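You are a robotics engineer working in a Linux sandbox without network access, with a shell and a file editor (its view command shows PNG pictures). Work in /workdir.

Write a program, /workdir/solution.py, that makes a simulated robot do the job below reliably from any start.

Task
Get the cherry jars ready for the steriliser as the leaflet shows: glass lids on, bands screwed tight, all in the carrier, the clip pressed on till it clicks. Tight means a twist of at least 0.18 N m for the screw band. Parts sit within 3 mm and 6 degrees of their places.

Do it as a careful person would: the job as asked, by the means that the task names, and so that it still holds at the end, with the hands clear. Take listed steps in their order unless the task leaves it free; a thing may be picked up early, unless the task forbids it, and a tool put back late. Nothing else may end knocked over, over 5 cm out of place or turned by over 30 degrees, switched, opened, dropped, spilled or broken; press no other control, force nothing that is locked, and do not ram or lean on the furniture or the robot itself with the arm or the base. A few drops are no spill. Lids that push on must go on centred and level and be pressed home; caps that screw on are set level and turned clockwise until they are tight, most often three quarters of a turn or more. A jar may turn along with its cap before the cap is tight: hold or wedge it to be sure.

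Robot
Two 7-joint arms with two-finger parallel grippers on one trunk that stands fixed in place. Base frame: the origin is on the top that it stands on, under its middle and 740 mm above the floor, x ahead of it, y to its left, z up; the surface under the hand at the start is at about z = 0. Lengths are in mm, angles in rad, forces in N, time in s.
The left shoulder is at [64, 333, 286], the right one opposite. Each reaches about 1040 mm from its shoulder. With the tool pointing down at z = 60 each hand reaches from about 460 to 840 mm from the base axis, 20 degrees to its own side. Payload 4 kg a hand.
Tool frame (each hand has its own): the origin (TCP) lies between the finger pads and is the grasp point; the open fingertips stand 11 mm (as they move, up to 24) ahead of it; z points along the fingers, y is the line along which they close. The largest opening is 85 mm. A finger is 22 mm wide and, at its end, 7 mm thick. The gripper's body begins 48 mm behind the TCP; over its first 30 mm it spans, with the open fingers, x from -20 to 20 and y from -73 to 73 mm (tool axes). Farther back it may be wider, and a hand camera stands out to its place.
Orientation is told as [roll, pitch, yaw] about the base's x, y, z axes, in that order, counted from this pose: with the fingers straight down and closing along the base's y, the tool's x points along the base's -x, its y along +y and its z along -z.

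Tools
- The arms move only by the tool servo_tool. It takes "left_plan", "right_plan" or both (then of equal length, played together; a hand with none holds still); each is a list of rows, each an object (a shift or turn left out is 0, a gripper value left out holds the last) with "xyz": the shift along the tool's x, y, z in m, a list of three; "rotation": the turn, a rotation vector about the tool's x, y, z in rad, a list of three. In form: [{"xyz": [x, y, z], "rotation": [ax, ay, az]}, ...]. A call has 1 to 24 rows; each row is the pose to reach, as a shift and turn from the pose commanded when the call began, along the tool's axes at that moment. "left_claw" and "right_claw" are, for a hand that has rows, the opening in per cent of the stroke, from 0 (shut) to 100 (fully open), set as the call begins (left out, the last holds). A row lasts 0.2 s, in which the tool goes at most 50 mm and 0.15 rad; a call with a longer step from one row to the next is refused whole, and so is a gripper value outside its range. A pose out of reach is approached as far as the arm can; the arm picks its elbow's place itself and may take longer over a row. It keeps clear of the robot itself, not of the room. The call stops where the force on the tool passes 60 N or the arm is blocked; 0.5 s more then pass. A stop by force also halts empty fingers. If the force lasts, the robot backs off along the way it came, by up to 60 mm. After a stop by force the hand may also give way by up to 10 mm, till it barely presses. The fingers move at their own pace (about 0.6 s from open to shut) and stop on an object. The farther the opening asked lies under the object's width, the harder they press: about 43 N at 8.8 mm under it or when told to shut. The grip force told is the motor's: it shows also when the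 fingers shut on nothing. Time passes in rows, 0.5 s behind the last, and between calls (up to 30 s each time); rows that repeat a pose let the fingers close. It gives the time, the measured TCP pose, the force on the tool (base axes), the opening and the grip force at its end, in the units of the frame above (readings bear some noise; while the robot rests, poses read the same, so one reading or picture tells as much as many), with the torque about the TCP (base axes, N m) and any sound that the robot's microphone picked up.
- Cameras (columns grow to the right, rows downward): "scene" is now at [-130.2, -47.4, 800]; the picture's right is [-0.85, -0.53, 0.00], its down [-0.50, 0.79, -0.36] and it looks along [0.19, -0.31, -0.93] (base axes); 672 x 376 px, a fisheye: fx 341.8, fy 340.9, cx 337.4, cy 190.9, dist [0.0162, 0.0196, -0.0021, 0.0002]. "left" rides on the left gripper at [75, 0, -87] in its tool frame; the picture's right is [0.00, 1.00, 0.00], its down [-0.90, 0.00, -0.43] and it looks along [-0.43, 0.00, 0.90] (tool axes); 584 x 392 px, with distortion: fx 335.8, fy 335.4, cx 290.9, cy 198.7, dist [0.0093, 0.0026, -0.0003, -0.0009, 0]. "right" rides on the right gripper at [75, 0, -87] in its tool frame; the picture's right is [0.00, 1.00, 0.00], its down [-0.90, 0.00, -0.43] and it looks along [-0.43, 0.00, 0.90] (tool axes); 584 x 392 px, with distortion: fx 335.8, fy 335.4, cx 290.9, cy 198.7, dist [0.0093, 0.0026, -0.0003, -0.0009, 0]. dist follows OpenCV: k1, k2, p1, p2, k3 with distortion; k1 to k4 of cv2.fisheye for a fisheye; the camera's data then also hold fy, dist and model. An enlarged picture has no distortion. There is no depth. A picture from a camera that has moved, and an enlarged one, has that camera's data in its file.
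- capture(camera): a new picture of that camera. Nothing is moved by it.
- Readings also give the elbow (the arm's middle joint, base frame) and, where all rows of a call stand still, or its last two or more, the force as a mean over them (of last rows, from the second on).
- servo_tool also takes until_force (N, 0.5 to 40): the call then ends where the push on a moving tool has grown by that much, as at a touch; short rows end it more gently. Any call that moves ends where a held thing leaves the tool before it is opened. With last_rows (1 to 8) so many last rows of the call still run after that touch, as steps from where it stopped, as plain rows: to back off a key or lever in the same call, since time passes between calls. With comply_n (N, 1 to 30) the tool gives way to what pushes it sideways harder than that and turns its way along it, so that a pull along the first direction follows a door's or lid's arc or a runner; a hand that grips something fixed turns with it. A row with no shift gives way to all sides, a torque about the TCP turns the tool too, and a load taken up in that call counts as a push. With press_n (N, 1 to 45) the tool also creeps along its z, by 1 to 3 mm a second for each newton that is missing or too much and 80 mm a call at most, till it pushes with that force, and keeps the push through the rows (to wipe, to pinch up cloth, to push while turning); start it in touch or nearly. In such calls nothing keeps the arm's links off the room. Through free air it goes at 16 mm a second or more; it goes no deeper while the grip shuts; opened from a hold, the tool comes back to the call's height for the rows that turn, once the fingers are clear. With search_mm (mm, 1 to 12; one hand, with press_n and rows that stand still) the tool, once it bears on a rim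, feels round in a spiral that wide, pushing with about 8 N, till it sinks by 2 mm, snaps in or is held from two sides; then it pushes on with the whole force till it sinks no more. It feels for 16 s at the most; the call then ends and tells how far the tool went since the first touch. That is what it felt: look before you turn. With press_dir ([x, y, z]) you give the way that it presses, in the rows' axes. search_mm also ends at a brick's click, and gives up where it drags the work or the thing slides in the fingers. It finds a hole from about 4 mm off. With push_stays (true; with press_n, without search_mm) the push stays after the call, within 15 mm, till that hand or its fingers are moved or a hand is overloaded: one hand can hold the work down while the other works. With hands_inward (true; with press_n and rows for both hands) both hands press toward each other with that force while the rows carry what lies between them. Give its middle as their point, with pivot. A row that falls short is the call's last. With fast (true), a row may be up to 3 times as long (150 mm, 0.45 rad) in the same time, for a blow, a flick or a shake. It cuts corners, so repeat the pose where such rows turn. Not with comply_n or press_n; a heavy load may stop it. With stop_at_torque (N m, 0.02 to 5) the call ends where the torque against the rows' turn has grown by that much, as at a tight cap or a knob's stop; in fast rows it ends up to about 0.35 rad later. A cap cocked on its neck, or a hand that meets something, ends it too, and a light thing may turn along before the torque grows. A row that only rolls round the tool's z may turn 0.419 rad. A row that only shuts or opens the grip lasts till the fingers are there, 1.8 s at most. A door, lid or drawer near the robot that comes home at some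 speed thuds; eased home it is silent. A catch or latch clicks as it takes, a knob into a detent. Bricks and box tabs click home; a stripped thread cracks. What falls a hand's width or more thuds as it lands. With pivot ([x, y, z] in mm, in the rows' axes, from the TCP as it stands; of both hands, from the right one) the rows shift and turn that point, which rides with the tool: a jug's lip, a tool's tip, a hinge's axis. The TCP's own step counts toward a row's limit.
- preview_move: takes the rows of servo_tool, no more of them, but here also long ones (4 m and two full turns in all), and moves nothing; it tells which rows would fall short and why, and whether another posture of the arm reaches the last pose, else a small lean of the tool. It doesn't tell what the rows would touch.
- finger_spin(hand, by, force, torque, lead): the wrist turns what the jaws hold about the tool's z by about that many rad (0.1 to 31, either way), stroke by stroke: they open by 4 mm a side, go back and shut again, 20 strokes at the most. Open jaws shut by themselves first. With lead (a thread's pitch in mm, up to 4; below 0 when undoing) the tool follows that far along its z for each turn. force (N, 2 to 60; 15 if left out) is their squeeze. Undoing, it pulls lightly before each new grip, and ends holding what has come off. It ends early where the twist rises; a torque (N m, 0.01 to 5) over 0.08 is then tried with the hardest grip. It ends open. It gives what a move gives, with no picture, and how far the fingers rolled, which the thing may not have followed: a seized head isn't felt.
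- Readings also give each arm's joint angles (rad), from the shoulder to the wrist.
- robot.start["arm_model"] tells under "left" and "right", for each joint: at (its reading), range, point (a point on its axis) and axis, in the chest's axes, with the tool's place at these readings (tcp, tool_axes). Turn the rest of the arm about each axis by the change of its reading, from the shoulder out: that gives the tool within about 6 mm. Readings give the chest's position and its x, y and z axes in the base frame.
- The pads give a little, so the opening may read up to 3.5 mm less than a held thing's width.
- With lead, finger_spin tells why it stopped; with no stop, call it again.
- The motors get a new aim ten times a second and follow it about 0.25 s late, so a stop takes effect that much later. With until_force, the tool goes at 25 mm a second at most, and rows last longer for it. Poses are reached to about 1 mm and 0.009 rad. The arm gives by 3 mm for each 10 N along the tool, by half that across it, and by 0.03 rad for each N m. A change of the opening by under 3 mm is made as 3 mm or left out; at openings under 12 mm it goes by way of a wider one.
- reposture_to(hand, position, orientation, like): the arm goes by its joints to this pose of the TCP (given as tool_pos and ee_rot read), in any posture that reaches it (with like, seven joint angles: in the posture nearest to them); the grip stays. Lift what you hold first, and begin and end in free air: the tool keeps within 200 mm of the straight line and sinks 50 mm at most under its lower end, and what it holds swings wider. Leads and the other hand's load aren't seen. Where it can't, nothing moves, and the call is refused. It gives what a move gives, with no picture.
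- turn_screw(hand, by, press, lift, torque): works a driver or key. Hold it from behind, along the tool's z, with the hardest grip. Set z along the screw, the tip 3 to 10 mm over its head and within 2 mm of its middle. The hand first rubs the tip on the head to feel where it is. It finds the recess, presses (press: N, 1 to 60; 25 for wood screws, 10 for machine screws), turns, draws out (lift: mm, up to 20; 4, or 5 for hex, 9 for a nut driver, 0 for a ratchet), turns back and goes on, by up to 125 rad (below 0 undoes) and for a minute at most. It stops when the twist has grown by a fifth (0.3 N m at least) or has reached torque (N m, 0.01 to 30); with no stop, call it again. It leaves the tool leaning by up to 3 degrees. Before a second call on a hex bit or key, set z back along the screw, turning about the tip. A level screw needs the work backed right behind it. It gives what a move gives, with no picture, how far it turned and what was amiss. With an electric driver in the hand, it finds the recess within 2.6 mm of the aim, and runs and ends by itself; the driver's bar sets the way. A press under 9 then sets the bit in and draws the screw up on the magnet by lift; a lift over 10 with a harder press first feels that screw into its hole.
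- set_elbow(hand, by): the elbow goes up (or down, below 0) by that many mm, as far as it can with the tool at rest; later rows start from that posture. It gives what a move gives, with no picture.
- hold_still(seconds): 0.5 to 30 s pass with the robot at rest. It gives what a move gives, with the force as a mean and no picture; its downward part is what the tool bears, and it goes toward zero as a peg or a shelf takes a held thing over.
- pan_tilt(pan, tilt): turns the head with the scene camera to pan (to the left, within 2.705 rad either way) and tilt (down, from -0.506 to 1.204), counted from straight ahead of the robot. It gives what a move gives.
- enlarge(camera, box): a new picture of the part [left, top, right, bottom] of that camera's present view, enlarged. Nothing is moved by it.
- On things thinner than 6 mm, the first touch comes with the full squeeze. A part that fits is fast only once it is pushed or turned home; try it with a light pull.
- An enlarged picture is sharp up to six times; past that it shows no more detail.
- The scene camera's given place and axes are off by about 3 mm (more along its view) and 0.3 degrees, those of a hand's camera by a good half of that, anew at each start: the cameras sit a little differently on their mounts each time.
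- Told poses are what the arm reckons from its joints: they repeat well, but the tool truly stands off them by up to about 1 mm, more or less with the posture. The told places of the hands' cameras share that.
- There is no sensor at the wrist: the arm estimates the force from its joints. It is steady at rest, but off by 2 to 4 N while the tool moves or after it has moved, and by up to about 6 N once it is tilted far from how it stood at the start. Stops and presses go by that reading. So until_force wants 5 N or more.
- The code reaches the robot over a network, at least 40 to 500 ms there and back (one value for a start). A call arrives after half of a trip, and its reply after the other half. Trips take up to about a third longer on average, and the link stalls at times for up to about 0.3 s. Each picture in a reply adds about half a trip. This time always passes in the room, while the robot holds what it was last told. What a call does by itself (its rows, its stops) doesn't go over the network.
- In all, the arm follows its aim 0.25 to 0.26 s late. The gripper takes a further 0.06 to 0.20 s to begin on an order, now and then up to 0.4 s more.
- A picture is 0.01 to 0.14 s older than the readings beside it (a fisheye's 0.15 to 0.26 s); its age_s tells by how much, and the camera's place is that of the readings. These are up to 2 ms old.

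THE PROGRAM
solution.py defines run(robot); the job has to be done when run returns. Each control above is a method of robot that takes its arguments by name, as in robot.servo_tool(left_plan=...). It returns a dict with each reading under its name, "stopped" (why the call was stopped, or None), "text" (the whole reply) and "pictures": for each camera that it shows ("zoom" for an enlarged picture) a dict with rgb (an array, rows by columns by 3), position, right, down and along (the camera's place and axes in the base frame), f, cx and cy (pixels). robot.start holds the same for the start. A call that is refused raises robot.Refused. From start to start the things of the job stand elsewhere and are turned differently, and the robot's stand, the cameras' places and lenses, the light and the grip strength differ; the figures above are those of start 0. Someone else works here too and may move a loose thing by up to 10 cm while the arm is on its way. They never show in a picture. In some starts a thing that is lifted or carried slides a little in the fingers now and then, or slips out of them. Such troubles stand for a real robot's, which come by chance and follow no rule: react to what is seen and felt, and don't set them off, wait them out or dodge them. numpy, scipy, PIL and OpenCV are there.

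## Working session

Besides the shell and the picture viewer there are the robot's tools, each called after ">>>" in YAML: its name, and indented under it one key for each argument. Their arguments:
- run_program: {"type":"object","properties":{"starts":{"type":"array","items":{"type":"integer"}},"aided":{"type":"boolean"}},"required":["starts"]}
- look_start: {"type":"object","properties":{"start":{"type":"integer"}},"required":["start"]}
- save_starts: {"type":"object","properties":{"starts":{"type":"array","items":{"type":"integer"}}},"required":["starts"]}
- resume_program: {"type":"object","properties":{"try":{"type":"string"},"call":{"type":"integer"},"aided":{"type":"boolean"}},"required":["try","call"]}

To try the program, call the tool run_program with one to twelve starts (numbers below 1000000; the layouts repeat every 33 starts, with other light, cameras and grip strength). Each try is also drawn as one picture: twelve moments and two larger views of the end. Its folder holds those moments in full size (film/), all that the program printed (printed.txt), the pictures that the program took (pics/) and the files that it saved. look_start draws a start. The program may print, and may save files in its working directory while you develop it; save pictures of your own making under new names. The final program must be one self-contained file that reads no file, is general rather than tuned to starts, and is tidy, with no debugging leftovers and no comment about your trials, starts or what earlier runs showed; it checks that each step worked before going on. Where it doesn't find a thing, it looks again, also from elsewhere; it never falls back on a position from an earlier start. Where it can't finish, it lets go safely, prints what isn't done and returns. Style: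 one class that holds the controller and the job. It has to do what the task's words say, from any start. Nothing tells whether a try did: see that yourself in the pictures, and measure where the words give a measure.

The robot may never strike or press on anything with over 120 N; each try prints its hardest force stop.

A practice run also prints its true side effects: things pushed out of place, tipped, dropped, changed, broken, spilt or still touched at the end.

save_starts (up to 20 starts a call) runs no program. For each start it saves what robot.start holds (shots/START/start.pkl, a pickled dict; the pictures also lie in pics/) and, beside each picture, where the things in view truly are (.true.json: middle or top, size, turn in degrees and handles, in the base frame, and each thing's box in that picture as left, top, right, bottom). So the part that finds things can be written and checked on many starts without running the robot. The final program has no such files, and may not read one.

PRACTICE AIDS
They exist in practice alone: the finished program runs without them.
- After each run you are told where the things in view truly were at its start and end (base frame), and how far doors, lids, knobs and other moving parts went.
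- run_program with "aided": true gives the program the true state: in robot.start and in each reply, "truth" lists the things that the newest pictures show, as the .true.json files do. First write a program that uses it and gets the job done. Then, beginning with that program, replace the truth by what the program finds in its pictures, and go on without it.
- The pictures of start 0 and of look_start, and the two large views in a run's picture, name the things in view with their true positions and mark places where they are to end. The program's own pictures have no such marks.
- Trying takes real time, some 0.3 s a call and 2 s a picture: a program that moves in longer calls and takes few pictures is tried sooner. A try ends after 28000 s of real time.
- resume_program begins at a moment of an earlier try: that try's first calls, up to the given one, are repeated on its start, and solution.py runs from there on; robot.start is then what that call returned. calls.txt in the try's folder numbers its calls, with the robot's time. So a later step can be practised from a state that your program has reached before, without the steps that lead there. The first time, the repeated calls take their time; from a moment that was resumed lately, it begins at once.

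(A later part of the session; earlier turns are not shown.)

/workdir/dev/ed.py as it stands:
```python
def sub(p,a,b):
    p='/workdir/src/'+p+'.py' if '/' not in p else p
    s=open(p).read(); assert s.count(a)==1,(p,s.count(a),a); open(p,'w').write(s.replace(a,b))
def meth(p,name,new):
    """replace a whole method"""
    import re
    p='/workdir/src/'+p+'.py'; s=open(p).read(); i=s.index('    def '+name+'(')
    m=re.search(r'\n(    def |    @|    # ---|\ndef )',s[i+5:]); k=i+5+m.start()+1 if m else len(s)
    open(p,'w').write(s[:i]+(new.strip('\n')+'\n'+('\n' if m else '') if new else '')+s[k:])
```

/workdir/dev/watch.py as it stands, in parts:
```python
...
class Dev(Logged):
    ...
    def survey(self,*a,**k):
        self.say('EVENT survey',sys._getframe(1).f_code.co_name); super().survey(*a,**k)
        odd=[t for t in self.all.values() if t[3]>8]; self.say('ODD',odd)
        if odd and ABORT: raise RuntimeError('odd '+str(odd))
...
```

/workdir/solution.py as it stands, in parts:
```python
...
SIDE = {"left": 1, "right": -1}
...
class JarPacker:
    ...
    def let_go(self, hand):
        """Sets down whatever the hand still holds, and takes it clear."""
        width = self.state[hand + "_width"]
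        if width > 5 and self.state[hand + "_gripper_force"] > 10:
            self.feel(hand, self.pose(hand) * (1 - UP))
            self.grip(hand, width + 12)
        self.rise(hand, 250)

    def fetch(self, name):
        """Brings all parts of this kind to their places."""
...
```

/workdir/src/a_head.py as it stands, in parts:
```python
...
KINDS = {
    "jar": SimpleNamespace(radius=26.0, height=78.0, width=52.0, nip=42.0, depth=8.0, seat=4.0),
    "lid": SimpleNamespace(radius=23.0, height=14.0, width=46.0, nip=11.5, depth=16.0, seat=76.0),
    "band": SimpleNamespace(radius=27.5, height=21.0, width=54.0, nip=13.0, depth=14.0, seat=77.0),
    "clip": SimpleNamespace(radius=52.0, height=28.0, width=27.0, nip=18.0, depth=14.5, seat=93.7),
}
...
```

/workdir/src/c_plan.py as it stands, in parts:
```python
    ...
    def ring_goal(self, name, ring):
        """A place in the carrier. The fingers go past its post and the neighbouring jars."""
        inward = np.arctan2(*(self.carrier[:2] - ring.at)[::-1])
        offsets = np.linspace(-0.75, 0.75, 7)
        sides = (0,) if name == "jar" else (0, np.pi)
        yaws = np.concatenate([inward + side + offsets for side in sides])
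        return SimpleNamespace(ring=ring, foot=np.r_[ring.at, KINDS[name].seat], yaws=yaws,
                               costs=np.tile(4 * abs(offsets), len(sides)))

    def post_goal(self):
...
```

```bash
cd /workdir && cat src/f_job.py
```

```text
    # ------------------------------------------------------------------ the job

    def run(self):
        try:
            self.survey()
            for name in ("jar", "lid", "band"):
                self.fetch(name)
            for ring in self.rings:
                self.screw(ring)
            self.sounds.clear()
            self.fetch("clip")
            self.press_clip()
        except (RuntimeError, self.robot.Refused) as trouble:
            undone = [f"{self.wanted(name)} {name}(s) to put in place" for name in KINDS if self.wanted(name)]
            undone += [f"{sum(not ring.tight for ring in self.rings)} band(s) to tighten", "the clip to press on"]
            print(f"Not finished: {trouble}. Left to do: {', '.join(undone)}.")
        for hand in SIDE:
            self.let_go(hand)

    def let_go(self, hand):
        """Sets down whatever the hand still holds, and takes it clear."""
        width = self.state[hand + "_width"]
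        if width > 5 and self.state[hand + "_gripper_force"] > 10:
            self.feel(hand, self.pose(hand) * (1 - UP))
            self.grip(hand, width + 12)
        self.rise(hand, 250)

    def fetch(self, name):
        """Brings all parts of this kind to their places."""
        fruitless = 0
        for _ in range(30):
            plan = self.approach(name)
            if plan is None:
                fruitless += 1
                if fruitless > 3:
                    break
                self.misses.clear()
                self.survey(thorough=True)
            elif plan.part.shape in FALLEN:
                self.turn_over(plan)
            elif not self.sight(plan):
                self.start_over(plan.part, plan.take, touched=False)
            elif plan.part.shape in FALLEN or not self.plan_lift(plan):
                continue
            elif not self.take(plan):
                self.start_over(plan.part, plan.take)
            elif not self.put(plan):
                self.start_over(plan.part, plan.put)
            if not self.wanted(name):
                return
        raise RuntimeError(f"a {name} could not be found, reached or seated")

    def start_over(self, part, pose, touched=True):
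        """Notes the pose that failed, and that such a part may have fallen over, and finds everything anew."""
        self.misses.append((part.kind, pose))
        if touched:
            self.upset.add(part.kind)
        self.survey()

    def approach(self, name):
        """Takes a hand above the next part to be moved and gives the plan for it, or None."""
        for plan in self.plan_fetches(name):
            whole = np.vstack([self.line(plan.entry, plan.take), plan.path, plan.put])
            if self.send(plan.hand, plan.q) and self.reachable(plan.hand, whole):
                return plan
        return None

    def sight(self, plan):
        """Looks at the part and its neighbours from close by. Tells whether it is still there."""
        hand, part = plan.hand, plan.part
        self.move(hand, plan.take + UP * (HOVER + 35 * min(plan.take[4], 0)), 45.0, KINDS[part.kind].width + 20)
        view = self.look(hand)
        if part.kind in self.upset and self.spot_fallen(view, part):
            return True
        standing = [other for other in self.loose if other.shape in KINDS]
        for other in sorted(standing, key=lambda other: np.linalg.norm(other.at - part.at))[:4]:
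            foot = self.spot(view, other.kind, other.at, 24)
            if foot is not None:
                other.at = foot
            elif other is part:
                return False
        plan.take = self.grip_pose(part.kind, part.at, *plan.take[3:])
        return True

    def take(self, plan):
        """Grips the part. Tells whether it is between the fingers."""
        hand, name = plan.hand, plan.part.kind
        height = min(self.pose(hand)[2], plan.take[2] + HOVER - 10)
        self.move(hand, np.r_[plan.take[:2], height, plan.take[3:]], opening=KINDS[name].width + 20)
        if any(self.feel(hand, plan.take) < 3 for _ in range(2)):
            self.grip(hand, 0)
            if self.holds(hand, name):
                return True
            self.grip(hand, KINDS[name].width + 20)
        return False

    def turn_over(self, plan):
        """Sets a fallen part down on a free spot, tipped as planned, and looks how it has come to rest."""
        hand, name = plan.hand, plan.part.kind
        if not self.take(plan):
            self.misses.append((name, plan.take))
        elif self.follow(hand, plan.path):
            self.bring_back(plan)
        else:
            self.feel(hand, plan.put - UP * 12)
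            self.grip(hand, KINDS[name].width + 20)
        self.survey()

    def bring_back(self, plan):
        """Returns what the hand still holds along the path to the table, and opens the fingers."""
        hand = plan.hand
        if self.grip(hand, 0) > 10:
            nearest = np.linalg.norm(plan.path[:, :3] - self.pose(hand)[:3], axis=1).argmin()
            back = plan.path[nearest::-1]
            self.move(hand, back[0])
            self.follow(hand, back[back[:, 2] > plan.take[2] + 30])
            self.feel(hand, self.pose(hand) * (1 - UP))
        self.grip(hand, KINDS[plan.part.kind].width + 12)

    def put(self, plan):
        """Carries the part to its goal and seats it there, or else brings it back. Tells whether it is seated."""
        hand, name = plan.hand, plan.part.kind
        pose = None if self.follow(hand, plan.path) or not self.holds(hand, name) else self.aim(plan)
        if pose is not None:
            if self.seat(hand, pose, 2.8):
                pose = self.pose(hand)
                self.grip(hand, KINDS[name].width + 12)
                self.rise(hand, pose[2] + HOVER)
                if self.confirm(hand, plan.part, plan.goal):
                    return True
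                self.feel(hand, pose)
                if self.grip(hand, 0) < KINDS[name].width - 7:
                    self.grip(hand, KINDS[name].width + 12)
            self.rise(hand, plan.path[-1, 2])
        self.bring_back(plan)
        return False

    def aim(self, plan):
        """The pose that seats the held part, from a picture of it and its goal; None if there is none."""
        hand, name, goal = plan.hand, plan.part.kind, plan.goal
        view = self.look(hand)
        held = self.spot_held(view, hand, name)
        if held is None:
            return None
        if goal.foot[2] > 0:
            if not (self.find_top(view, goal.ring) if name in ("lid", "band") else
                    self.set_carrier(self.spot_carrier(view, self.carrier, 22, 0.12))):
                return None
            goal.foot[:2] = goal.ring.at if goal.ring else self.carrier[:2]
        (foot, tilt), (tcp, axes), here = held, self.tool(hand), self.pose(hand)
        needed, options = self.turn_needed(view, foot, goal), []
        for turn in {needed, needed - np.sign(needed) * np.pi / 3}:
            pose = here + [0, 0, 0, turn, -tilt * (abs(tilt) > 0.025)]
            pose[:3] = goal.foot - self.frame(pose) @ axes.T @ (foot - tcp)
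            above = np.r_[pose[:2], here[2], pose[3:]]
            path = np.vstack([self.line(here, above), self.line(above, pose)])
            room = self.rehearse(hand, self.joints(hand)[None], path[None], KINDS[name].width + 4,
                                 [plan.part, goal.ring], grace=3)[0]
            if room[0] > 0:
                options.append((10 * abs(turn) - room[0], pose, above, path))
        for _, pose, above, path in sorted(options, key=lambda option: option[0]):
            if self.reachable(hand, path):
                return None if self.move(hand, above) else pose
        return None

    def find_top(self, view, ring):
        """Finds the top of what stands in a ring, and with it the carrier. Tells whether it shows."""
        foot = self.spot(view, LAYERS[len(ring.holds)], np.r_[ring.at, ring.seat], 16)
        return foot is not None and self.set_carrier(self.carrier + np.r_[foot[:2] - ring.at, 0])

    def seat(self, hand, pose, slack):
        """Lowers the held part till it touches, and shifts it a little while it does so too early.

        Where no small shift lets it sink, it has slid in the fingers, and more slack is allowed.
        """
        for tries, nudge in enumerate(NUDGES):
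            goal = pose + np.r_[self.frame(pose)[:2, :2] @ nudge, 0, 0, 0]
            if tries > 1:
                self.rise(hand, self.pose(hand)[2] + 4)
                self.move(hand, np.r_[goal[:2], self.pose(hand)[2:]])
            early = self.feel(hand, goal - UP * 14) - 14
            if early < slack or tries > 5 and early < 7:
                return early > -12.5
        return False

    def confirm(self, hand, part, goal):
        """Looks whether the part sits at its goal, and takes note if so."""
        top = LAYERS[len(goal.ring.holds) + 1] if goal.ring else part.kind.replace("jar", "mouth")
        for _ in range(2):
            view = self.look(hand)
            foot = self.spot(view, top, goal.foot, 8)
            if (foot is not None and np.linalg.norm(foot - goal.foot) < 6
                    and abs(self.turn_needed(view, foot, goal)) < 0.1):
                break
            self.rise(hand, self.pose(hand)[2] + 25)
        else:
            return False
        part.at = foot
        if goal.foot[2] > 0:
            self.loose = [other for other in self.loose if other is not part]
            self.clip_on = goal.ring is None
        if goal.ring:
            goal.ring.holds.append(part.kind)
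            goal.ring.seat = goal.foot[2]
        return True

    def screw(self, ring):
        for _ in range(5):
            if ring.tight or self.run_down(ring) and self.tighten(ring):
                return
            self.survey(thorough=True)
        raise RuntimeError("a band could not be screwed tight")

    def run_down(self, ring):
        """Turns a band down its thread, stroke by stroke. Tells whether its height shows that it is down."""
        tops = (top for leans in STROKE_LEANS for top in self.plan_strokes(ring, leans))
        top = next((top for top in tops if self.send(top.hand, top.q) and self.reachable(top.hand, top.path)), None)
        if top is None or not self.find_top(self.look(top.hand), ring):
            return False
        hand, (yaw, lean) = top.hand, top.grip[3:]
        touch = np.r_[ring.at, BAND_DOWN + KINDS["band"].height + 11 * abs(lean), yaw, lean]
        touch[:3] -= self.tip(36) * self.frame(touch)[:, 2]
        for attempt in range(3):
            self.rise(hand, touch[2] + 18)
            self.move(hand, touch + UP * 18, opening=36)
            high = self.feel(hand, touch - UP * 8) - 8
            self.rise(hand, touch[2] + 18)
            self.grip(hand, 64)
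            if not 1.5 < high < 10 or attempt == 2:
                break
            self.feel(hand, self.grip_pose("band", np.r_[ring.at, BAND_DOWN + high], yaw, lean))
            self.roll(hand, -top.half)
            strokes = int(np.ceil((high / PITCH * np.pi + 0.7) / top.half))
            for left in reversed(range(strokes)):
                self.grip(hand, 0)
                self.roll(hand, 2 * top.half, press_n=10)
                self.grip(hand, 64)
                foot = np.r_[ring.at, BAND_DOWN + high * left / strokes]
                self.move(hand, self.grip_pose("band", foot, yaw - top.half, lean))
                self.roll(hand, -top.half * (2 if left else 1))
        self.rise(hand, top.entry[2])
        ring.seat = BAND_DOWN + np.clip(high, 0, 6)
        return abs(high) <= 2.5

    def tighten(self, ring):
        """Twists a band tight while the other hand holds the jar. Tells whether it is, and stands in its ring."""
        for plan in itertools.chain(*(self.plan_twists(ring, leans) for leans in STROKE_LEANS)):
            top, hold = plan.top, plan.hold
            hand, helper = top.hand, OTHER[top.hand]
            approach = np.vstack([self.line(hold.entry, hold.back), self.line(hold.back, hold.grip)])
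            if self.send(hand, top.q) and self.travel(helper, hold.q) and self.reachable(helper, approach):
                break
        else:
            return False
        ring.tried.append(plan.choice)
        if not self.find_top(self.look(hand), ring):
            return False
        offset = np.r_[ring.at - top.grip[:2], 0, 0, 0]
        grip, lift = top.grip + offset, plan.lift + offset
        self.grip(helper, 70)
        self.move(hand, grip + UP * 35, opening=64)
        if self.feel(hand, grip) < 3:
            self.grip(hand, 0)
        if self.holds(hand, "band") and not self.follow(hand, lift):
            if all(self.feel(helper, pose + offset) < 4 for pose in (hold.back, hold.grip)):
                ring.tight = self.twist(hand, helper)
                self.grip(helper, 70)
                self.move(helper, hold.back + offset, 20.0)
            self.move(helper, hold.entry + offset)
            if plan.shift[2]:
                self.move(hand, grip + [*plan.shift, 0, 0])
        if plan.shift[2] and self.holds(hand, "band"):
            self.move(hand, grip + UP * plan.shift[2])
            self.seat(hand, grip, 12)
        self.grip(hand, 64)
        self.rise(hand, top.entry[2])
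        self.move(hand, top.entry)
        self.park(helper)
        foot = self.spot(self.look(hand), "band", np.r_[ring.at, BAND_DOWN], 8)
        return ring.tight and foot is not None and np.linalg.norm(foot[:2] - ring.at) < 5

    def twist(self, hand, helper):
        """Shuts the helper on the jar and turns the band till the arms bear the torque. Tells whether they do."""
        def torques():
            return np.array([self.state[hand + "_wrist_torque"][2], -self.state[helper + "_wrist_torque"][2]])

        idle = torques()
        self.grip(helper, 0)
        for _ in range(10):
            if not (self.holds(hand, "band") and self.holds(helper, "jar")):
                break
            for _ in range(14):
                self.roll(hand, TIGHT_STROKE / 7)
                borne = torques() - idle
                if borne.mean() > TIGHT_TORQUE and borne.min() > TIGHT_TORQUE / 2:
                    return True
            self.grip(hand, 64)
            self.roll(hand, -2 * TIGHT_STROKE)
            self.grip(hand, 0)
        return False

    def press_clip(self):
        """Presses on the clip's knob with the shut fingers, harder and harder till it is heard to click."""
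        clip, options = KINDS["clip"], []
        for hand, lean in itertools.product(SIDE, (0, 0.15, -0.15)):
            poses = np.array([(*self.carrier[:2], clip.seat + clip.height, yaw, lean) for yaw in YAWS])
            poses[:, :3] -= self.tip(0) * self.frame(poses)[..., 2]
            rooms, entries = self.rate_columns(hand, poses, 40, [])
            for room, pose, q in zip(rooms, poses, self.posture(hand, entries)):
                if room > 0:
                    cost = 50 / (room + 2) + 60 * abs(lean) + np.abs(q - self.joints(hand)).sum()
                    options.append((cost, hand, pose, q))
        for _, hand, pose, q in sorted(options, key=lambda option: option[0])[:30:6]:
            foot = self.send(hand, q) and self.spot(self.look(hand), "clip", np.r_[self.carrier[:2], clip.seat], 16)
            if not np.any(foot):
                self.survey()
                continue
            pose[:2] += foot[:2] - self.carrier[:2]
            self.move(hand, pose + UP * 20, opening=0)
            if abs(self.feel(hand, pose - UP * 10) - 10) < 5:
                for force in (15, 25, 35, 45):
                    if not self.clicked():
                        self.follow(hand, np.tile(self.pose(hand), (5, 1)), press_n=force)
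                if not self.clicked():
                    self.move(hand, self.pose(hand) - UP * GIVE * 11, 0.7)
            self.rise(hand, FREE_Z)
            self.grip(hand, 85)
            if self.clicked():
                return
        raise RuntimeError("the clip did not click")

    def clicked(self):
        return any(re.search("snap|click", sound) for sound in self.sounds)


def run(robot):
    JarPacker(robot).run()
```

```bash
cd /workdir && cat dev/build.sh && cat dev/mock.py | head -120 && cat dev/mockall.sh
```

```text
#!/bin/bash
# build.sh aided|log|final
cd /workdir
case $1 in
 aided) cat src/a_head.py src/b_kin.py src/c_plan.py src/d_move.py src/f_job.py dev/log.py dev/aided.py > solution.py;;
 log) cat src/*.py dev/log.py dev/watch.py > solution.py;;
 final) cat src/*.py > solution.py;;
esac
python -c "import ast;ast.parse(open('/workdir/solution.py').read())"
"""kinematic mock: runs the whole job with truth perception; reports plans, routes, least margins"""
import sys,time,pickle,json,glob; sys.path.insert(0,'/workdir/dev')
exec(''.join(open(f).read() for f in sorted(glob.glob('/workdir/src/*.py'))))
from plotl import things
NM={'cherry jar':'jar','glass lid':'lid','screw band':'band','spring clip':'clip'}
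class Mock(JarPacker):
    def __init__(j,s,seed=0):
        st=pickle.load(open(f'/workdir/shots/{s}/start.pkl','rb')); super().__init__(SimpleNamespace(start=st,Refused=KeyError)); j.out=[]; j.t=0; j.nrep=0; j.rng=np.random.default_rng(seed)
        for h in SIDE: j.aims[h]=tuple(v[0] for v in j.chain(h,j.joints(h)[None])[2:]); j.setq(h,j.joints(h))
        for t in things(s):
            c=np.array(t['centre']); a=np.radians(t['yaw'])
            if t['name'] in NM: j.loose.append(j.mk(NM[t['name']],c))
            if t['name']=='jar carrier':
                if seed: a=j.rng.uniform(0,7)
                j.set_carrier(np.r_[c[:2],a+np.pi/2])
            if t['name']=='jar leaflet':
                f=a+np.pi/2; d=np.array([np.cos(f),np.sin(f)]); w=np.array([-d[1],d[0]]); j.leaflets+=[(*(c[:2]-96.5*d),f,220),(*(c[:2]-96.5*d+800*w),f,225)]
                j.table=(c[:2]-290*d+400*w,(820,1800),np.degrees(f))
        if s==5: j.loose.append(j.mk('lid',[182,-445]))
        if s==27: j.loose.append(j.mk('lid',[270,-609]))
        if seed:
            for p in j.loose:
                for _ in range(20):
                    n=p.at+np.r_[j.rng.uniform(-60,60,2),0]
                    if j.distance(n[None]+[0,0,5],[p])[0]>KINDS[p.kind].radius+12: p.at=n; break
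        j.clutter=[UNSEEN]
    def mk(j,k,c): return SimpleNamespace(kind=k,shape=k,heading=0.,at=np.r_[c[:2],0.])
    def setq(j,h,q):
        _,_,p,R=j.chain(h,q[None]); j.state.update({h+'_joint angles':q,h+'_tool_pos':p[0],h+'_ee_rot':Rotation.from_matrix(R[0]@DOWN).as_euler('xyz')})
    def call(j,c,**a):
        r={'stopped':None,'text':''}
        if c=='reposture_to': j.t+=2+2*np.abs(j.joints(a['hand'])-a['like']).max(); j.nrep+=1; j.setq(a['hand'],np.array(a['like']))
        if c=='servo_tool':
            h='left' if 'left_plan' in a else 'right'; p,R=j.aims[h]; q=j.joints(h)[None]; last=(np.zeros(3),np.eye(3))
            for row in a[h+'_plan']:
                d=np.array(row.get('xyz',[0,0,0]))*1000; T=Rotation.from_rotvec(row.get('rotation',[0,0,0])).as_matrix(); w=Rotation.from_matrix(last[1].T@T).as_rotvec()
                assert np.linalg.norm(d-last[0])<=50.01 and (np.linalg.norm(w)<=0.15 or (np.linalg.norm(d-last[0])<1e-3 and np.abs(w[:2]).max()<1e-4 and abs(w[2])<0.419)),('step',d-last[0],w); last=(d,T)
                A=R@T; q,e=j.pursue(h,q,np.r_[p+R@d,np.arctan2(-A[0,1],A[1,1]),np.arctan2(A[2,0],-A[2,2])][None],4); j.t+=0.2
                lim=j.arms[h].limits; o=OTHER[h]; (ca,ra),(cb,rb)=j.balls(h,q,j.state[h+'_width']),j.balls(o,j.joints(o)[None],j.state[o+'_width'])
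                g=(np.linalg.norm(ca[0][:,None]-cb[0],axis=2)-ra[:,None]-rb).min()
                if g<2: j.out.append(f'HANDS{g:.0f}')
                if e[0]>0.02 or (q<lim[:,0]).any() or (q>lim[:,1]).any(): j.out.append('LIMIT:'+sys._getframe(2).f_code.co_name+sys._getframe(3).f_code.co_name); break
            j.t+=0.8; j.setq(h,q[0])
            if h+'_claw' in a: j.state[h+'_width']=a[h+'_claw']*.85 or j.w
            if 'press_n' in a: j.sounds.append('snap')
        return r
    def survey(j,thorough=False):
        for h in SIDE: j.park(h)
        if not j.clutter: j.out.append('SURVEY<'+sys._getframe(1).f_code.co_name)
        j.clutter=[]
    def look(j,c): return None
    def turn_needed(j,v,foot,goal):
        if goal.ring or not goal.foot[2] or foot[2]<100: return 0.
        return j.rng.choice([-.52,.52])
    def aim(j,p):
        y=j.pose(p.hand); r=super().aim(p)
        if p.part.kind=='clip': j.out.append('AIMFAIL' if r is None else f'{r[3]-y[3]:+.1f}/{j.margin(p.hand,j.pursue(p.hand,j.joints(p.hand)[None],r[None],5)[0],31,[p.part])[0]:.0f}')
        return r
    def spot(j,v,name,foot,span): return foot
    def spot_carrier(j,v,place,*a): return place
    def spot_held(j,v,hand,name):
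        k=KINDS[name]; p,R=j.tool(hand); return p+R[:,2]*k.depth-[0,0,k.nip+3*abs(j.pose(hand)[4])],0.
    def feel(j,h,pose):
        f=sys._getframe(1); n=f.f_code.co_name; d={'seat':14,'press_clip':11}.get(n,0)
        if n=='run_down' and j.state[h+'_width']<40: d=8+6.5*(f.f_locals['attempt']==0)
        super().feel(h,pose+UP*d); return d
    def twist(j,h,o): j.roll(h,2*TIGHT_STROKE); return True
    def take(j,p):
        j.w=KINDS[p.part.kind].width
        j.out.append(('~' if p.goal.foot[2]==0 else '')+f'{p.part.kind[0]}{p.hand[0].upper()}'+(f'{p.take[4]:+.1f}' if p.take[4] else '')+(f'h{p.path[:,2].max():.0f}' if p.path[:,2].max()>225 else '')); return super().take(p)
    def plan_twists(j,ring,leans):
        for p in super().plan_twists(ring,leans):
            j.out.append(f'T{p.top.hand[0]}{p.top.grip[4] or ""}:{np.round(p.shift).astype(int).tolist() if p.shift[0] else p.shift[2]}{"-" if p.hold.grip[4]<0 else ""}'); yield p
    def plan_route(j,*a):
        r=super().plan_route(*a)
        if r is None: j.out.append('noroute')
        return r
if __name__=='__main__':
    for s in map(int,sys.argv[1:]):
        t0=time.time(); j=Mock(s%33,s//33); j.run(); print(s,' '.join(j.out),f'| {j.t:.0f}s cpu{time.time()-t0:.0f}',flush=True)
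#!/bin/bash
cd /workdir; export OMP_NUM_THREADS=1; a=${1:-0}; b=${2:-32}
(python dev/mock.py $(seq $a 2 $b) > /tmp/a.txt 2>&1 &  python dev/mock.py $(seq $((a+1)) 2 $b) > /tmp/b.txt 2>&1; wait); cat /tmp/a.txt /tmp/b.txt
```

```bash
cd /workdir && cat src/b_kin.py src/d_move.py
```

```text
    # ------------------------------------------------------------------ kinematics

    def read_arm(self, model):
        """The arm's joints in the base frame."""
        chest = np.array(self.state["chest position"], float)
        points = np.array(model["point"], float) + chest
        axes = np.array(model["axis"], float)
        axes /= np.linalg.norm(axes, axis=1, keepdims=True)
        return SimpleNamespace(
            points=points, axes=axes, skew=np.cross(np.eye(3)[None], axes[:, None]),
            at=np.array(model["at"], float), limits=np.array(model["range"], float),
            tcp=np.array(model["tcp"]) + chest,
            tool=Rotation.from_matrix(np.array(model["tool_axes"]).T).as_matrix(),
            shoulder=np.r_[points[0, :2], points[1, 2]], links=(420.8, 314.3, 309.5))

    @staticmethod
    def wrap(angle):
        return (angle + np.pi) % (2 * np.pi) - np.pi

    @staticmethod
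    def frame(pose):
        """The tool's axes, as columns, at these poses."""
        c, s = np.cos(pose[..., 3]), np.sin(pose[..., 3])
        cl, sl = np.cos(pose[..., 4]), np.sin(pose[..., 4])
        rows = [[-c * cl, -s, -c * sl], [-s * cl, c, -s * sl], [sl, 0 * c, -cl]]
        return np.stack([np.stack(row, -1) for row in rows], -2)

    def chain(self, hand, q):
        """Joint points, joint axes, TCP and tool axes for a batch of postures."""
        arm = self.arms[hand]
        turn, shift = np.tile(np.eye(3), (len(q), 1, 1)), np.zeros((len(q), 3))
        points, axes = [], []
        for point, axis, skew, angle in zip(arm.points, arm.axes, arm.skew, (q - arm.at).T):
            points.append(turn @ point + shift)
            axes.append(turn @ axis)
            angle = angle[:, None, None]
            turn = turn @ (np.eye(3) + np.sin(angle) * skew + (1 - np.cos(angle)) * (skew @ skew))
            shift = points[-1] - turn @ point
        return np.stack(points, 1), np.stack(axes, 1), turn @ arm.tcp + shift, turn @ arm.tool

    def pursue(self, hand, q, poses, steps):
        """Goes to the poses with the least joint motion, as the arm's servo does."""
        wanted = self.frame(poses)
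        for _ in range(steps):
            points, axes, tcp, tool = self.chain(hand, q)
            error = np.c_[(poses[:, :3] - tcp) / 300, np.cross(tool, wanted, axis=1).sum(2) / 2]
            jac = np.concatenate([np.cross(axes, tcp[:, None] - points) / 300, axes], 2)
            gram = jac.transpose(0, 2, 1) @ jac + 1e-4 * np.eye(6)
            q = q + np.clip((jac @ np.linalg.solve(gram, error[..., None]))[..., 0], -0.4, 0.4)
        return q, np.linalg.norm(error, axis=1)

    def posture(self, hand, poses, bend=1):
        """Elbow-up postures for these poses, with the wrist bent down (1) or up (-1)."""
        arm, side, tool = self.arms[hand], SIDE[hand], self.frame(poses)
        upper, fore, last = arm.links
        x, y, z = (poses[:, :3] - last * tool[..., 2] - arm.shoulder).T
        cosine = (x * x + y * y + z * z - upper ** 2 - fore ** 2) / (2 * upper * fore)
        elbow, swing = np.arccos(np.clip(cosine, -1, 1)), np.arctan2(y, x)
        pitch = np.arctan2(np.hypot(x, y), z) - np.arctan2(
            fore * np.sin(elbow), upper + fore * np.cos(elbow))
        forearm = Rotation.from_euler("ZY", np.c_[swing, pitch + elbow]).as_matrix()
        m = forearm.transpose(0, 2, 1) @ tool * [-1, -1, 1]
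        q = np.c_[-side * swing, pitch, 0 * x, elbow,
                  side * np.arctan2(bend * m[:, 1, 2], bend * m[:, 0, 2]),
                  bend * np.arccos(np.clip(m[:, 2, 2], -1, 1)),
                  side * np.arctan2(bend * m[:, 2, 1], -bend * m[:, 2, 0])]
        return self.pursue(hand, q, poses, 3)[0]

    def park_pose(self, hand, swing=1.12, reach=400.0):
        """Out of the way and in line with the head's view, with the hand's camera looking down."""
        swing *= SIDE[hand]
        place = self.arms[hand].shoulder[:2] + reach * np.array([np.cos(swing), np.sin(swing)])
        return np.r_[place, 430.0, swing + np.pi, 0.0]

    # ------------------------------------------------------------------ clearance

    @staticmethod
    def tip(opening):
        """How far the fingertips stand ahead of the TCP."""
        return 11 + 13.5 * np.sqrt(max(0.0, 1 - (opening / 85) ** 2))

    def balls(self, hand, q, opening):
        """The hand, forearm and upper arm as balls: centres per posture, and radii."""
        tip, pad = self.tip(opening), opening / 2
        finger = [(x, pad + 6.5, tip - back, 7) for x in (-5, 5) for back in (7, 18, 30)]
        finger += [(0, pad + 16, tip - 47, 16), (0, pad / 2 + 35, tip / 2 - 64, 17), (0, 54, -82, 17)]
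        own = np.vstack([finger, np.array(finger) * [1, -1, 1, 1], HAND_BALLS])
        points, _, tcp, tool = self.chain(hand, q)
        share = np.linspace(0.2, 1, 5)[:, None]
        links = [points[:, a, None] * (1 - share) + points[:, b, None] * share for a, b in ((5, 3), (3, 1))]
        centres = np.concatenate([tcp[:, None] + own[:, :3] @ tool.transpose(0, 2, 1)] + links, 1)
        return centres, np.r_[own[:, 3], [48] * 5, [54] * 5]

    def columns(self, skip=()):
        """What stands on the table as upright cylinders with a margin: x, y, radius, top."""
        found = [MAST_FOOT, *self.clutter, *((*arm.shoulder[:2], 56, 290) for arm in self.arms.values())]
        for part in self.loose:
            if not any(part is other for other in skip):
                axis = np.array([np.cos(part.heading), np.sin(part.heading)])
                found += [(*(part.at[:2] + along * axis), KINDS[part.kind].radius + 5, SHAPES[part.shape].height + 4)
                          for along in ((-20, 0, 20) if part.shape == "lying jar" else (0,))]
        if self.carrier is not None:
            found += [(*self.carrier[:2], 85, 16), (*self.carrier[:2], 8, 94), (*self.carrier[:2], 5, 115)]
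            for ring in self.rings:
                filled = ring.holds and not any(ring is other for other in skip)
                found.append((*ring.at, 29, 84 + 8 * (len(ring.holds) - 1)) if filled else (*ring.at, 31, 25))
        return np.array(found, float)

    def distance(self, points, skip=()):
        """How far these points are from everything but the arms and the table."""
        columns = self.columns(skip)
        x, y, z = (points[..., i, None] for i in range(3))
        aside, above = np.hypot(x - columns[:, 0], y - columns[:, 1]) - columns[:, 2], z - columns[:, 3]
        outside = np.hypot(np.maximum(aside, 0), np.maximum(above, 0))
        least = (outside + np.minimum(np.maximum(aside, above), 0)).min(-1)
        shoulders = [(arm.shoulder - [0, 0, 75], arm.shoulder, 68) for arm in self.arms.values()]
        for start, end, radius in MAST_RODS + shoulders:
            offset, rod = points - start, np.subtract(end, start)
            along = np.clip(offset @ rod / (rod @ rod), 0, 1)
            least = np.minimum(least, np.linalg.norm(offset - along[..., None] * rod, axis=-1) - radius)
        for x0, y0, facing, half in self.leaflets:
            c, s = np.cos(facing), np.sin(facing)
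            dx, dy, z = points[..., 0] - x0, points[..., 1] - y0, points[..., 2]
            deep, wide = dx * c + dy * s, np.abs(dy * c - dx * s) - half
            face = z * np.sin(LEAFLET.slant) - deep * np.cos(LEAFLET.slant)
            section = np.max([face, deep - LEAFLET.depth, z - LEAFLET.height], 0)
            beyond = np.maximum(LEAFLET.depth + 10 - deep, z - FURNITURE_TOP)
            least = np.min([least, np.hypot(np.maximum(section, 0), np.maximum(wide, 0)) - 12, beyond], 0)
        return least

    def margin(self, hand, q, opening, skip=(), other=None):
        """Room to spare in mm for each posture; a joint's nearness to its stop counts too."""
        centres, radii = self.balls(hand, q, opening)
        room = (self.distance(centres[:, :-3], skip) - radii[:-3]).min(1)
        room = np.minimum(room, 8 * ((centres[..., 2] - radii)[:, :-10].min(1) - 1))
        theirs, sizes = other or self.balls(OTHER[hand], self.parked[OTHER[hand]][None], 85)
        pairs = ((centres, radii, theirs, sizes + 3),
                 (centres[:, :-11], radii[:-11], centres[:, -5:], radii[-5:] + 8))
        for first, first_radii, second, second_radii in pairs:
            squares = (first ** 2).sum(-1)[..., None] + (second ** 2).sum(-1)[:, None]
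            apart = np.sqrt(np.abs(squares - 2 * first @ second.transpose(0, 2, 1)))
            room = np.minimum(room, (apart - first_radii[:, None] - second_radii).min((1, 2)))
        limits = self.arms[hand].limits
        slack = np.minimum(q - limits[:, 0], limits[:, 1] - q) - [0.1, 0.1, 0.1, 0.05, 0.1, 0.08, 0.1]
        return np.min([room, 200 * slack.min(1), 200 * (q[:, 3] - 0.3)], 0)

    def rehearse(self, hand, q, paths, opening, skip=(), other=None, grace=0.0):
        """Plays a batch of paths in the model; gives each one's least margin and last posture."""
        least = np.full(len(paths), 30.0)
        for poses in paths.transpose(1, 0, 2):
            alive = least > 0
            if not alive.any():
                break
            q = q.copy()
            q[alive], error = self.pursue(hand, q[alive], poses[alive], 3)
            room = self.margin(hand, q[alive], opening, skip, other) + grace
            least[alive] = np.minimum(least[alive], np.where(error < 0.02, room, -1))
        return least, q

    # ------------------------------------------------------------------ motion

    def call(self, control, **arguments):
        """Uses one of the robot's controls and keeps its readings."""
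        reply = getattr(self.robot, control)(**arguments)
        self.state.update(reply)
        self.sounds += re.findall("heard: (.*)", reply["text"])
        return reply

    def tool(self, hand):
        """The measured TCP and tool axes."""
        axes = Rotation.from_euler("xyz", self.state[hand + "_ee_rot"]).as_matrix() @ DOWN
        return np.array(self.state[hand + "_tool_pos"], float), axes

    def joints(self, hand):
        return np.array(self.state[hand + "_joint angles"], float)

    def pose(self, hand, like=None):
        """The pose last commanded, with its yaw counted like that of another pose."""
        tcp, axes = self.aims[hand]
        yaw = np.arctan2(-axes[0, 1], axes[1, 1])
        if like is not None:
            yaw = like[3] + self.wrap(yaw - like[3])
        return np.r_[tcp, yaw, np.arctan2(axes[2, 0], -axes[2, 2])]

    def rows(self, hand, places, frames):
        """TCP places and tool axes as the rows that the robot takes."""
        tcp, axes = self.aims[hand]
        turns = Rotation.from_matrix(axes.T @ frames).as_rotvec()
        return {hand + "_plan": [{"xyz": shift.tolist(), "rotation": turn.tolist()}
                                 for shift, turn in zip((places - tcp) @ axes / 1000, turns)]}

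    def follow(self, hand, path, frames=None, **options):
        """Plays a path and keeps track of the pose commanded. Gives the reason if it ended early."""
        frames = self.frame(path) if frames is None else frames
        for first in range(0, len(path), 24):
            places, turns = path[first:first + 24, :3], frames[first:first + 24]
            if "press_n" in options:
                options["press_dir"] = (-self.aims[hand][1][2]).tolist()
            try:
                reply = self.call("servo_tool", **self.rows(hand, places, turns), **options)
            except self.robot.Refused:
                return "refused"
            ended = reply["stopped"] or ("out of reach" if "out of reach" in reply["text"] else None)
            tcp, axes = self.tool(hand)
            if ended:
                self.aims[hand] = tcp, axes
                return ended
            aim = places[-1].copy()
            if "press_n" in options:
                aim[2] = tcp[2] - GIVE * options["press_n"]
            elif np.linalg.norm(tcp - aim) > 2.5 and np.linalg.norm(self.state[hand + "_force"]) < 6:
                aim = tcp
            self.aims[hand] = aim, turns[-1]
        return None

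    def move(self, hand, pose, step=35.0, opening=None, **options):
        """Goes straight to a pose. Gives the reason if it ended early, else None."""
        if opening is not None:
            options[hand + "_claw"] = opening / 0.85
        return self.follow(hand, self.line(self.pose(hand, pose), pose, step), **options)

    def roll(self, hand, angle, **options):
        return self.follow(hand, self.orbit(self.pose(hand), angle), **options)

    def grip(self, hand, opening):
        """Sets the opening and gives the width that the fingers came to."""
        self.call("servo_tool", **{hand + "_plan": [{}], hand + "_claw": min(100.0, opening / 0.85)})
        return self.state[hand + "_width"]

    def holds(self, hand, name):
        """Whether the fingers are shut on such a part."""
        return abs(self.state[hand + "_width"] + 0.5 - KINDS[name].width) < 4

    def rise(self, hand, height):
        """Goes straight up to this height, if the hand is lower."""
        pose = self.pose(hand)
        if pose[2] > height - 1:
            return None
        path = self.line(pose, pose + UP * (height - pose[2]), 45.0)
        return self.follow(hand, path, np.tile(self.aims[hand][1], (len(path), 1, 1)))

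    def feel(self, hand, pose):
        """Goes slowly toward a pose till it touches something. Gives how far from the pose it ends."""
        self.move(hand, pose, 6.0, until_force=8)
        return np.linalg.norm(self.tool(hand)[0] - pose[:3])

    def reachable(self, hand, path):
        """Asks the robot whether it can follow this path from where the hand is."""
        poses = path[np.unique(np.linspace(0, len(path) - 1, 24).round().astype(int))]
        return "fall short" not in self.call("preview_move", **self.rows(hand, poses[:, :3], self.frame(poses)))["text"]

    def travel(self, hand, goal):
        """Takes an empty hand through free air to a posture. Tells whether it got there."""
        other = self.balls(OTHER[hand], self.joints(OTHER[hand])[None], 85)
        if np.abs(self.joints(hand) - goal).max() < 0.02:
            return True
        for height in (FREE_Z - 25, 300, 380):
            self.rise(hand, height)
            route = self.plan_route(hand, self.joints(hand), goal, other)
            if route is not None and all(self.swing(hand, via) for via in route):
                return True
        return False

    def swing(self, hand, goal):
        """Goes straight through joint space, in pieces that the robot accepts."""
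        start = self.joints(hand)
        share = np.linspace(0, 1, 9)[:, None]
        for pieces in range(1, 7):
            stops = np.linspace(start, goal, pieces + 1)
            ways = [self.chain(hand, a + share * (b - a))[2] for a, b in itertools.pairwise(stops)]
            if all(np.linalg.norm(way - way[0] - share * (way[-1] - way[0]), axis=1).max() < 150
                   and way[:, 2].min() > min(way[0, 2], way[-1, 2]) - 30 for way in ways):
                break
        for q, tcp, axes in zip(stops[1:], *self.chain(hand, stops[1:])[2:]):
            try:
                reply = self.call("reposture_to", hand=hand, position=tcp.tolist(), like=q.tolist(),
                                  orientation=Rotation.from_matrix(axes @ DOWN).as_euler("xyz").tolist())
            except self.robot.Refused:
                return False
            self.aims[hand] = self.tool(hand) if reply["stopped"] else (tcp, axes)
            if reply["stopped"]:
                return False
        return True

    def park(self, hand):
        if np.abs(self.joints(hand) - self.parked[hand]).max() > 0.15 and not self.travel(hand, self.parked[hand]):
            raise RuntimeError(f"the {hand} arm finds no way out")

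    def send(self, hand, q):
        """Parks the other arm and takes this one to a posture."""
        self.park(OTHER[hand])
        self.busy = hand
        return self.travel(hand, q)
```

```bash
cd /workdir && python - <<'E'
import sys; sys.path.insert(0,'dev')
from ed import *
sub('src/c_plan.py','''        offsets = np.linspace(-0.75, 0.75, 7)
        sides = (0,) if name == "jar" else (0, np.pi)
        yaws = np.concatenate([inward + side + offsets for side in sides])
        return SimpleNamespace(ring=ring, foot=np.r_[ring.at, KINDS[name].seat], yaws=yaws,
                               costs=np.tile(4 * abs(offsets), len(sides)))
''','''        offsets, sides = np.tile(np.linspace(-0.75, 0.75, 7), 2), np.repeat([0, 1], 7)
        return SimpleNamespace(ring=ring, foot=np.r_[ring.at, KINDS[name].seat], yaws=inward + np.pi * sides + offsets,
                               costs=4 * abs(offsets) + 60 * sides * (name == "jar"))
''')
E
grep -n "def ring_goal" -A8 src/c_plan.py; OMP_NUM_THREADS=1 python dev/mock.py 126 19; ls dev; cat dev/log.py | head -60
```

```text
113:    def ring_goal(self, name, ring):
114-        """A place in the carrier. The fingers go past its post and the neighbouring jars."""
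115-        inward = np.arctan2(*(self.carrier[:2] - ring.at)[::-1])
116-        offsets, sides = np.tile(np.linspace(-0.75, 0.75, 7), 2), np.repeat([0, 1], 7)
117-        return SimpleNamespace(ring=ring, foot=np.r_[ring.at, KINDS[name].seat], yaws=inward + np.pi * sides + offsets,
118-                               costs=4 * abs(offsets) + 60 * sides * (name == "jar"))
119-
120-    def post_goal(self):
121-        return SimpleNamespace(ring=None, foot=np.r_[self.carrier[:2], KINDS["clip"].seat], yaws=YAWS, costs=0)
126 jL jL+0.2 ~jR jL-0.2 lL+0.2 lR-0.3 ~lR lL-0.3 bL bR-0.3 bL-0.3 Tl:105- Tl-0.17:105- Tl:0 cL -0.5/3 | 879s cpu11
19 jR noroute jR+0.2 jL-0.3h281 lL+0.2 lL+0.3 lL-0.3 bR bR bR-0.2 Tr:105- Tr:[129, -156, 260] Tr:[176, -223, 260] cR +0.5/3 | 829s cpu15
aided.py
build.sh
data.py
ed.py
ev.sh
evalcand.py
evalcar.py
evalfall.py
evalfit.py
evalsurvey.py
final.py
grid.py
hs.py
lay.png
lib.py
log.py
m0.jpg
m1.jpg
m2.jpg
m3.jpg
mk.sh
mock.py
mockall.sh
mont.py
mt.py
off.py
pinv.py
plotl.py
sh.py
show.py
stats.py
t.jpg
tfall.py
tile.py
tplan.py
tw.py
watch.py
x_drop.py
x_turn.py


# ---- development logging ----
import pickle, sys, time as _time
NM={'cherry jar':'jar','glass lid':'lid','screw band':'band','spring clip':'clip'}
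class Logged(JarPacker):
    def __init__(self,robot):
        self.log=open('log.txt','w'); self.n=0; self.truth=[]; self.shots=[]
        if 'arm_model' not in robot.start: robot.start['arm_model']=pickle.load(open('/workdir/shots/16/start.pkl','rb'))['arm_model']
        super().__init__(robot)
    def say(self,*a): print(*a,file=self.log,flush=True)
    def call(self,control,**a):
        f=sys._getframe(1); names=[]
        while f and len(names)<7: names.append(f.f_code.co_name); f=f.f_back
        names='<'.join(n for n in names if n not in('<genexpr>','run','<module>','_run_code','follow','move','f','call'))
        self.n+=1
        try: r=super().call(control,**a)
        except self.robot.Refused as e:
            self.say(self.n,names,control,'REFUSED',e); self.n-=0; raise
        if r.get('truth'): self.truth=r['truth']
        h=a.get('hand') or ('left' if 'left_plan' in a else 'right' if 'right_plan' in a else None)
        ex=[l.split(';')[0][:160] for l in r['text'].split('\n') if l and not l.startswith(('left_','right_','time','chest','head','left joints','right joints','stops so far'))]
        op={k:(round(v,1) if isinstance(v,float) else v) for k,v in a.items() if not k.endswith('_plan') and k not in('hand','position','like','orientation')}
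        if control=='capture':
            p=dict(r['pictures'][a['camera']]); p['rgb']=cv2.imencode('.jpg',p['rgb'],[1,96])[1]
            pickle.dump(dict(n=self.n,who=names,cam=a['camera'],pic=p,truth=r.get('truth'),s={k:v for k,v in self.state.items() if k not in('pictures','arm_model','truth','text')}),open('shots.pkl','ab'))
            self.say(self.n,names,'PIC',a['camera'])
        elif h and control!='preview_move':
            s=self.state; self.say(self.n,f"{s['time']:.0f}s",names,h[0].upper(),len(a.get(h+'_plan',[])),op,s[h+'_tool_pos'],s[h+'_ee_rot'],'F',s[h+'_force'],'Tz',s[h+'_wrist_torque'][2],s[OTHER[h]+'_wrist_torque'][2],'w',s[h+'_width'],'q3',s[h+'_joint angles'][2],ex or '')
        else: self.say(self.n,names,control,op,ex)
        return r
    def tr(self,*names):
        return [(t['name'].split()[-1],t['centre'],t['yaw'],t['tilt']) for t in self.truth if NM.get(t['name']) in names]
def run(robot):
    Dev(robot).run()
```

```bash
cd /workdir && cat dev/watch.py | head -40 && bash dev/build.sh log && cat >> solution.py <<'E'

class Exp(Dev):
    def ring_goal(self,name,ring):
        g=super().ring_goal(name,ring); g.costs=g.costs[::-1].copy(); return g
    def run(self):
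        self.survey(); self.fetch('jar')
        for h in SIDE: self.let_go(h)
        print('misses',len(self.misses))
def run(robot): Exp(robot).run()
E
python -c "import ast;ast.parse(open('/workdir/solution.py').read())"
```

```text
HH={'jar':78,'lid':14,'band':21,'clip':28,'carrier':113}; NM['jar carrier']='carrier'
ABORT=False
class Dev(Logged):
    def near(self,name,foot):
        name=name.replace('mouth','jar').replace('seated ','')
        T=[(np.r_[t['centre'][:2],t['centre'][2]-HH[name]/2]-foot,t['tilt'],t['yaw']) for t in self.truth if NM.get(t['name'])==name]
        if not T: return None
        d,tilt,yaw=min(T,key=lambda t:np.linalg.norm(t[0])); return d.round(1).tolist(),tilt,yaw
    def spot_fallen(self,view,part):
        r=super().spot_fallen(view,part)
        if r: self.say('EVENT fallen',part.shape,part.at.round(),round(float(part.heading),2),'true',self.near(part.kind,part.at))
        return r
    def read_table(self,views,*a):
        t=_time.process_time(); super().read_table(views,*a)
        self.say('TABLE',len(views),f'{_time.process_time()-t:.0f}s','car',None if self.carrier is None else self.carrier.round(2),[(p.kind,p.at[:2].round().tolist(),round(float(getattr(p,'rating',0)),2)) for p in self.loose],np.round(self.leaflets,2).tolist(),len(self.clutter))
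    def survey(self,*a,**k):
        self.say('EVENT survey',sys._getframe(1).f_code.co_name); super().survey(*a,**k)
        odd=[t for t in self.all.values() if t[3]>8]; self.say('ODD',odd)
        if odd and ABORT: raise RuntimeError('odd '+str(odd))
    def call(self,c,**a):
        r=super().call(c,**a)
        if c=='capture':
            if a['camera']=='left' and 'survey'==sys._getframe(3).f_code.co_name or 'survey'==sys._getframe(2).f_code.co_name and a['camera']=='left': self.all={}
            self.all.update({str(t):t for t in self.tr(*KINDS)})
        for t in r.get('truth') or []:
            if 'leaflet' in t['name'] or 'carrier' in t['name']:
                o=self.was.setdefault(t['name'],t['centre'])
                if np.linalg.norm(np.subtract(o,t['centre']))>1.5: self.say('EVENT moved',t['name'],o,t['centre']); self.was[t['name']]=t['centre']
        return r
    all={}; was={}
    def spot(self,view,name,foot,span):
        r=super().spot(view,name,foot,span); f,c=self.place(view,name,self.place(view,name,foot,span)[0] if r is None else r,1)
        if c>0: self.say('SPOT',sys._getframe(1).f_code.co_name,name,'NONE' if r is None else 'ok',f'con {c:.2f} col {self.colouring(view,name,f):.2f}','moved',(f-foot)[:2].round(1).tolist(),'true',self.near(name,f))
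        return r
    def spot_held(self,view,hand,name):
        r=super().spot_held(view,hand,name); self.say('HELD',name,'NONE' if r is None else (round(float(np.degrees(r[1])),1),'true',self.near(name,r[0]))); return r
    def spot_carrier(self,view,place,*a):
        r=super().spot_carrier(view,place,*a); self.say('CARRIER','NONE' if r is None else ((r-place).round(2).tolist(),round(float(np.degrees(r[2])-90)%120,1),'true',self.near('carrier',r*[1,1,0]))); return r
def _wrap(n):
    def f(self,*a,**k):
```

>>> run_program:
  starts: [310,311,313]
  aided: true

```text
start 310: the program ran to its end; ended at 1082 s after 436 calls; force stops 0; side effects: none; picture: runs/042_start310/film.png
truly, at the start (base frame, mm): jar carrier middle [234.0, -66.0, 57.0], turned -49.0 degrees; cherry jar middle [46.0, 126.0, 39.0], turned -15.0 degrees; glass lid middle [318.0, -324.0, 7.0], turned -137.0 degrees; cherry jar middle [-1.0, 198.0, 39.0], turned -147.0 degrees; glass lid middle [48.0, -161.0, 7.0], turned -131.0 degrees; cherry jar middle [138.0, 102.0, 39.0], turned -48.0 degrees; glass lid middle [345.0, -420.0, 7.0], turned 127.0 degrees; screw band middle [281.0, 102.0, 11.0], turned 82.0 degrees; screw band middle [421.0, -349.0, 11.0], turned -177.0 degrees; screw band middle [624.0, -112.0, 11.0], turned -44.0 degrees; spring clip middle [452.0, -202.0, 14.0], turned -33.0 degrees; jar leaflet middle [448.0, 169.0, 133.0], turned -42.0 degrees
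truly, at the end (base frame, mm): jar carrier middle [234.0, -66.0, 57.0], turned -49.0 degrees; cherry jar middle [244.0, -113.0, 43.0], turned -33.0 degrees; glass lid middle [318.0, -324.0, 7.0], turned -137.0 degrees; cherry jar middle [272.0, -34.0, 43.0], turned -151.0 degrees; glass lid middle [48.0, -161.0, 7.0], turned -131.0 degrees; cherry jar middle [189.0, -50.0, 43.0], turned 144.0 degrees; glass lid middle [345.0, -420.0, 7.0], turned 127.0 degrees; screw band middle [279.0, 158.0, 11.0], turned 63.0 degrees; screw band middle [421.0, -349.0, 11.0], turned -177.0 degrees; screw band middle [624.0, -112.0, 11.0], turned -44.0 degrees; spring clip middle [452.0, -202.0, 14.0], turned -33.0 degrees; jar leaflet middle [449.0, 170.0, 133.0], turned -42.0 degrees
misses 1

start 311: the program ran to its end; ended at 146 s after 64 calls; force stops 0; side effects: none; picture: runs/042_start311/film.png
truly, at the start (base frame, mm): jar carrier middle [347.0, -74.0, 57.0], turned -100.0 degrees; cherry jar middle [284.0, 159.0, 39.0], turned 107.0 degrees; glass lid middle [164.0, -20.0, 7.0], turned -171.0 degrees; cherry jar middle [390.0, 298.0, 39.0], turned 78.0 degrees; glass lid middle [520.0, -366.0, 7.0], turned 57.0 degrees; cherry jar middle [367.0, 121.0, 39.0], turned -164.0 degrees; glass lid middle [418.0, -381.0, 7.0], turned -169.0 degrees; screw band middle [42.0, -98.0, 11.0], turned 75.0 degrees; screw band middle [276.0, -235.0, 11.0], turned 166.0 degrees; screw band middle [326.0, -329.0, 11.0], turned -23.0 degrees; spring clip middle [450.0, -261.0, 14.0], turned -93.0 degrees; jar leaflet middle [629.0, -42.0, 133.0], turned -92.0 degrees
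truly, at the end (base frame, mm): jar carrier middle [347.0, -74.0, 57.0], turned -100.0 degrees; cherry jar middle [395.0, -84.0, 43.0], turned 97.0 degrees; glass lid middle [164.0, -20.0, 7.0], turned -171.0 degrees; cherry jar middle [316.0, -112.0, 43.0], turned 26.0 degrees; glass lid middle [520.0, -366.0, 7.0], turned 57.0 degrees; cherry jar middle [331.0, -30.0, 43.0], turned 170.0 degrees; glass lid middle [418.0, -381.0, 7.0], turned -169.0 degrees; screw band middle [42.0, -98.0, 11.0], turned 75.0 degrees; screw band middle [276.0, -235.0, 11.0], turned 166.0 degrees; screw band middle [326.0, -329.0, 11.0], turned -23.0 degrees; spring clip middle [450.0, -261.0, 14.0], turned -93.0 degrees; jar leaflet middle [629.0, -42.0, 133.0], turned -92.0 degrees
misses 0

start 313: the program ran to its end; ended at 133 s after 66 calls; force stops 0; side effects: none; picture: runs/042_start313/film.png
truly, at the start (base frame, mm): jar carrier middle [276.0, 61.0, 57.0], turned 98.0 degrees; cherry jar middle [443.0, 331.0, 39.0], turned -89.0 degrees; glass lid middle [172.0, -122.0, 7.0], turned 107.0 degrees; cherry jar middle [470.0, 167.0, 39.0], turned -63.0 degrees; glass lid middle [315.0, -317.0, 7.0], turned 79.0 degrees; cherry jar middle [270.0, 236.0, 39.0], turned -13.0 degrees; glass lid middle [529.0, -206.0, 7.0], turned 113.0 degrees; screw band middle [500.0, 70.0, 11.0], turned 111.0 degrees; screw band middle [316.0, -160.0, 11.0], turned 83.0 degrees; screw band middle [207.0, -294.0, 11.0], turned -73.0 degrees; spring clip middle [497.0, -89.0, 14.0], turned -80.0 degrees; jar leaflet middle [650.0, 119.0, 133.0], turned -82.0 degrees
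truly, at the end (base frame, mm): jar carrier middle [276.0, 61.0, 57.0], turned 98.0 degrees; cherry jar middle [293.0, 105.0, 43.0], turned -125.0 degrees; glass lid middle [172.0, -122.0, 7.0], turned 107.0 degrees; cherry jar middle [306.0, 23.0, 43.0], turned -55.0 degrees; glass lid middle [315.0, -317.0, 7.0], turned 79.0 degrees; cherry jar middle [229.0, 54.0, 43.0], turned -21.0 degrees; glass lid middle [529.0, -206.0, 7.0], turned 113.0 degrees; screw band middle [500.0, 70.0, 11.0], turned 111.0 degrees; screw band middle [316.0, -160.0, 11.0], turned 83.0 degrees; screw band middle [207.0, -294.0, 11.0], turned -73.0 degrees; spring clip middle [497.0, -89.0, 14.0], turned -80.0 degrees; jar leaflet middle [650.0, 119.0, 133.0], turned -82.0 degrees
misses 0
```

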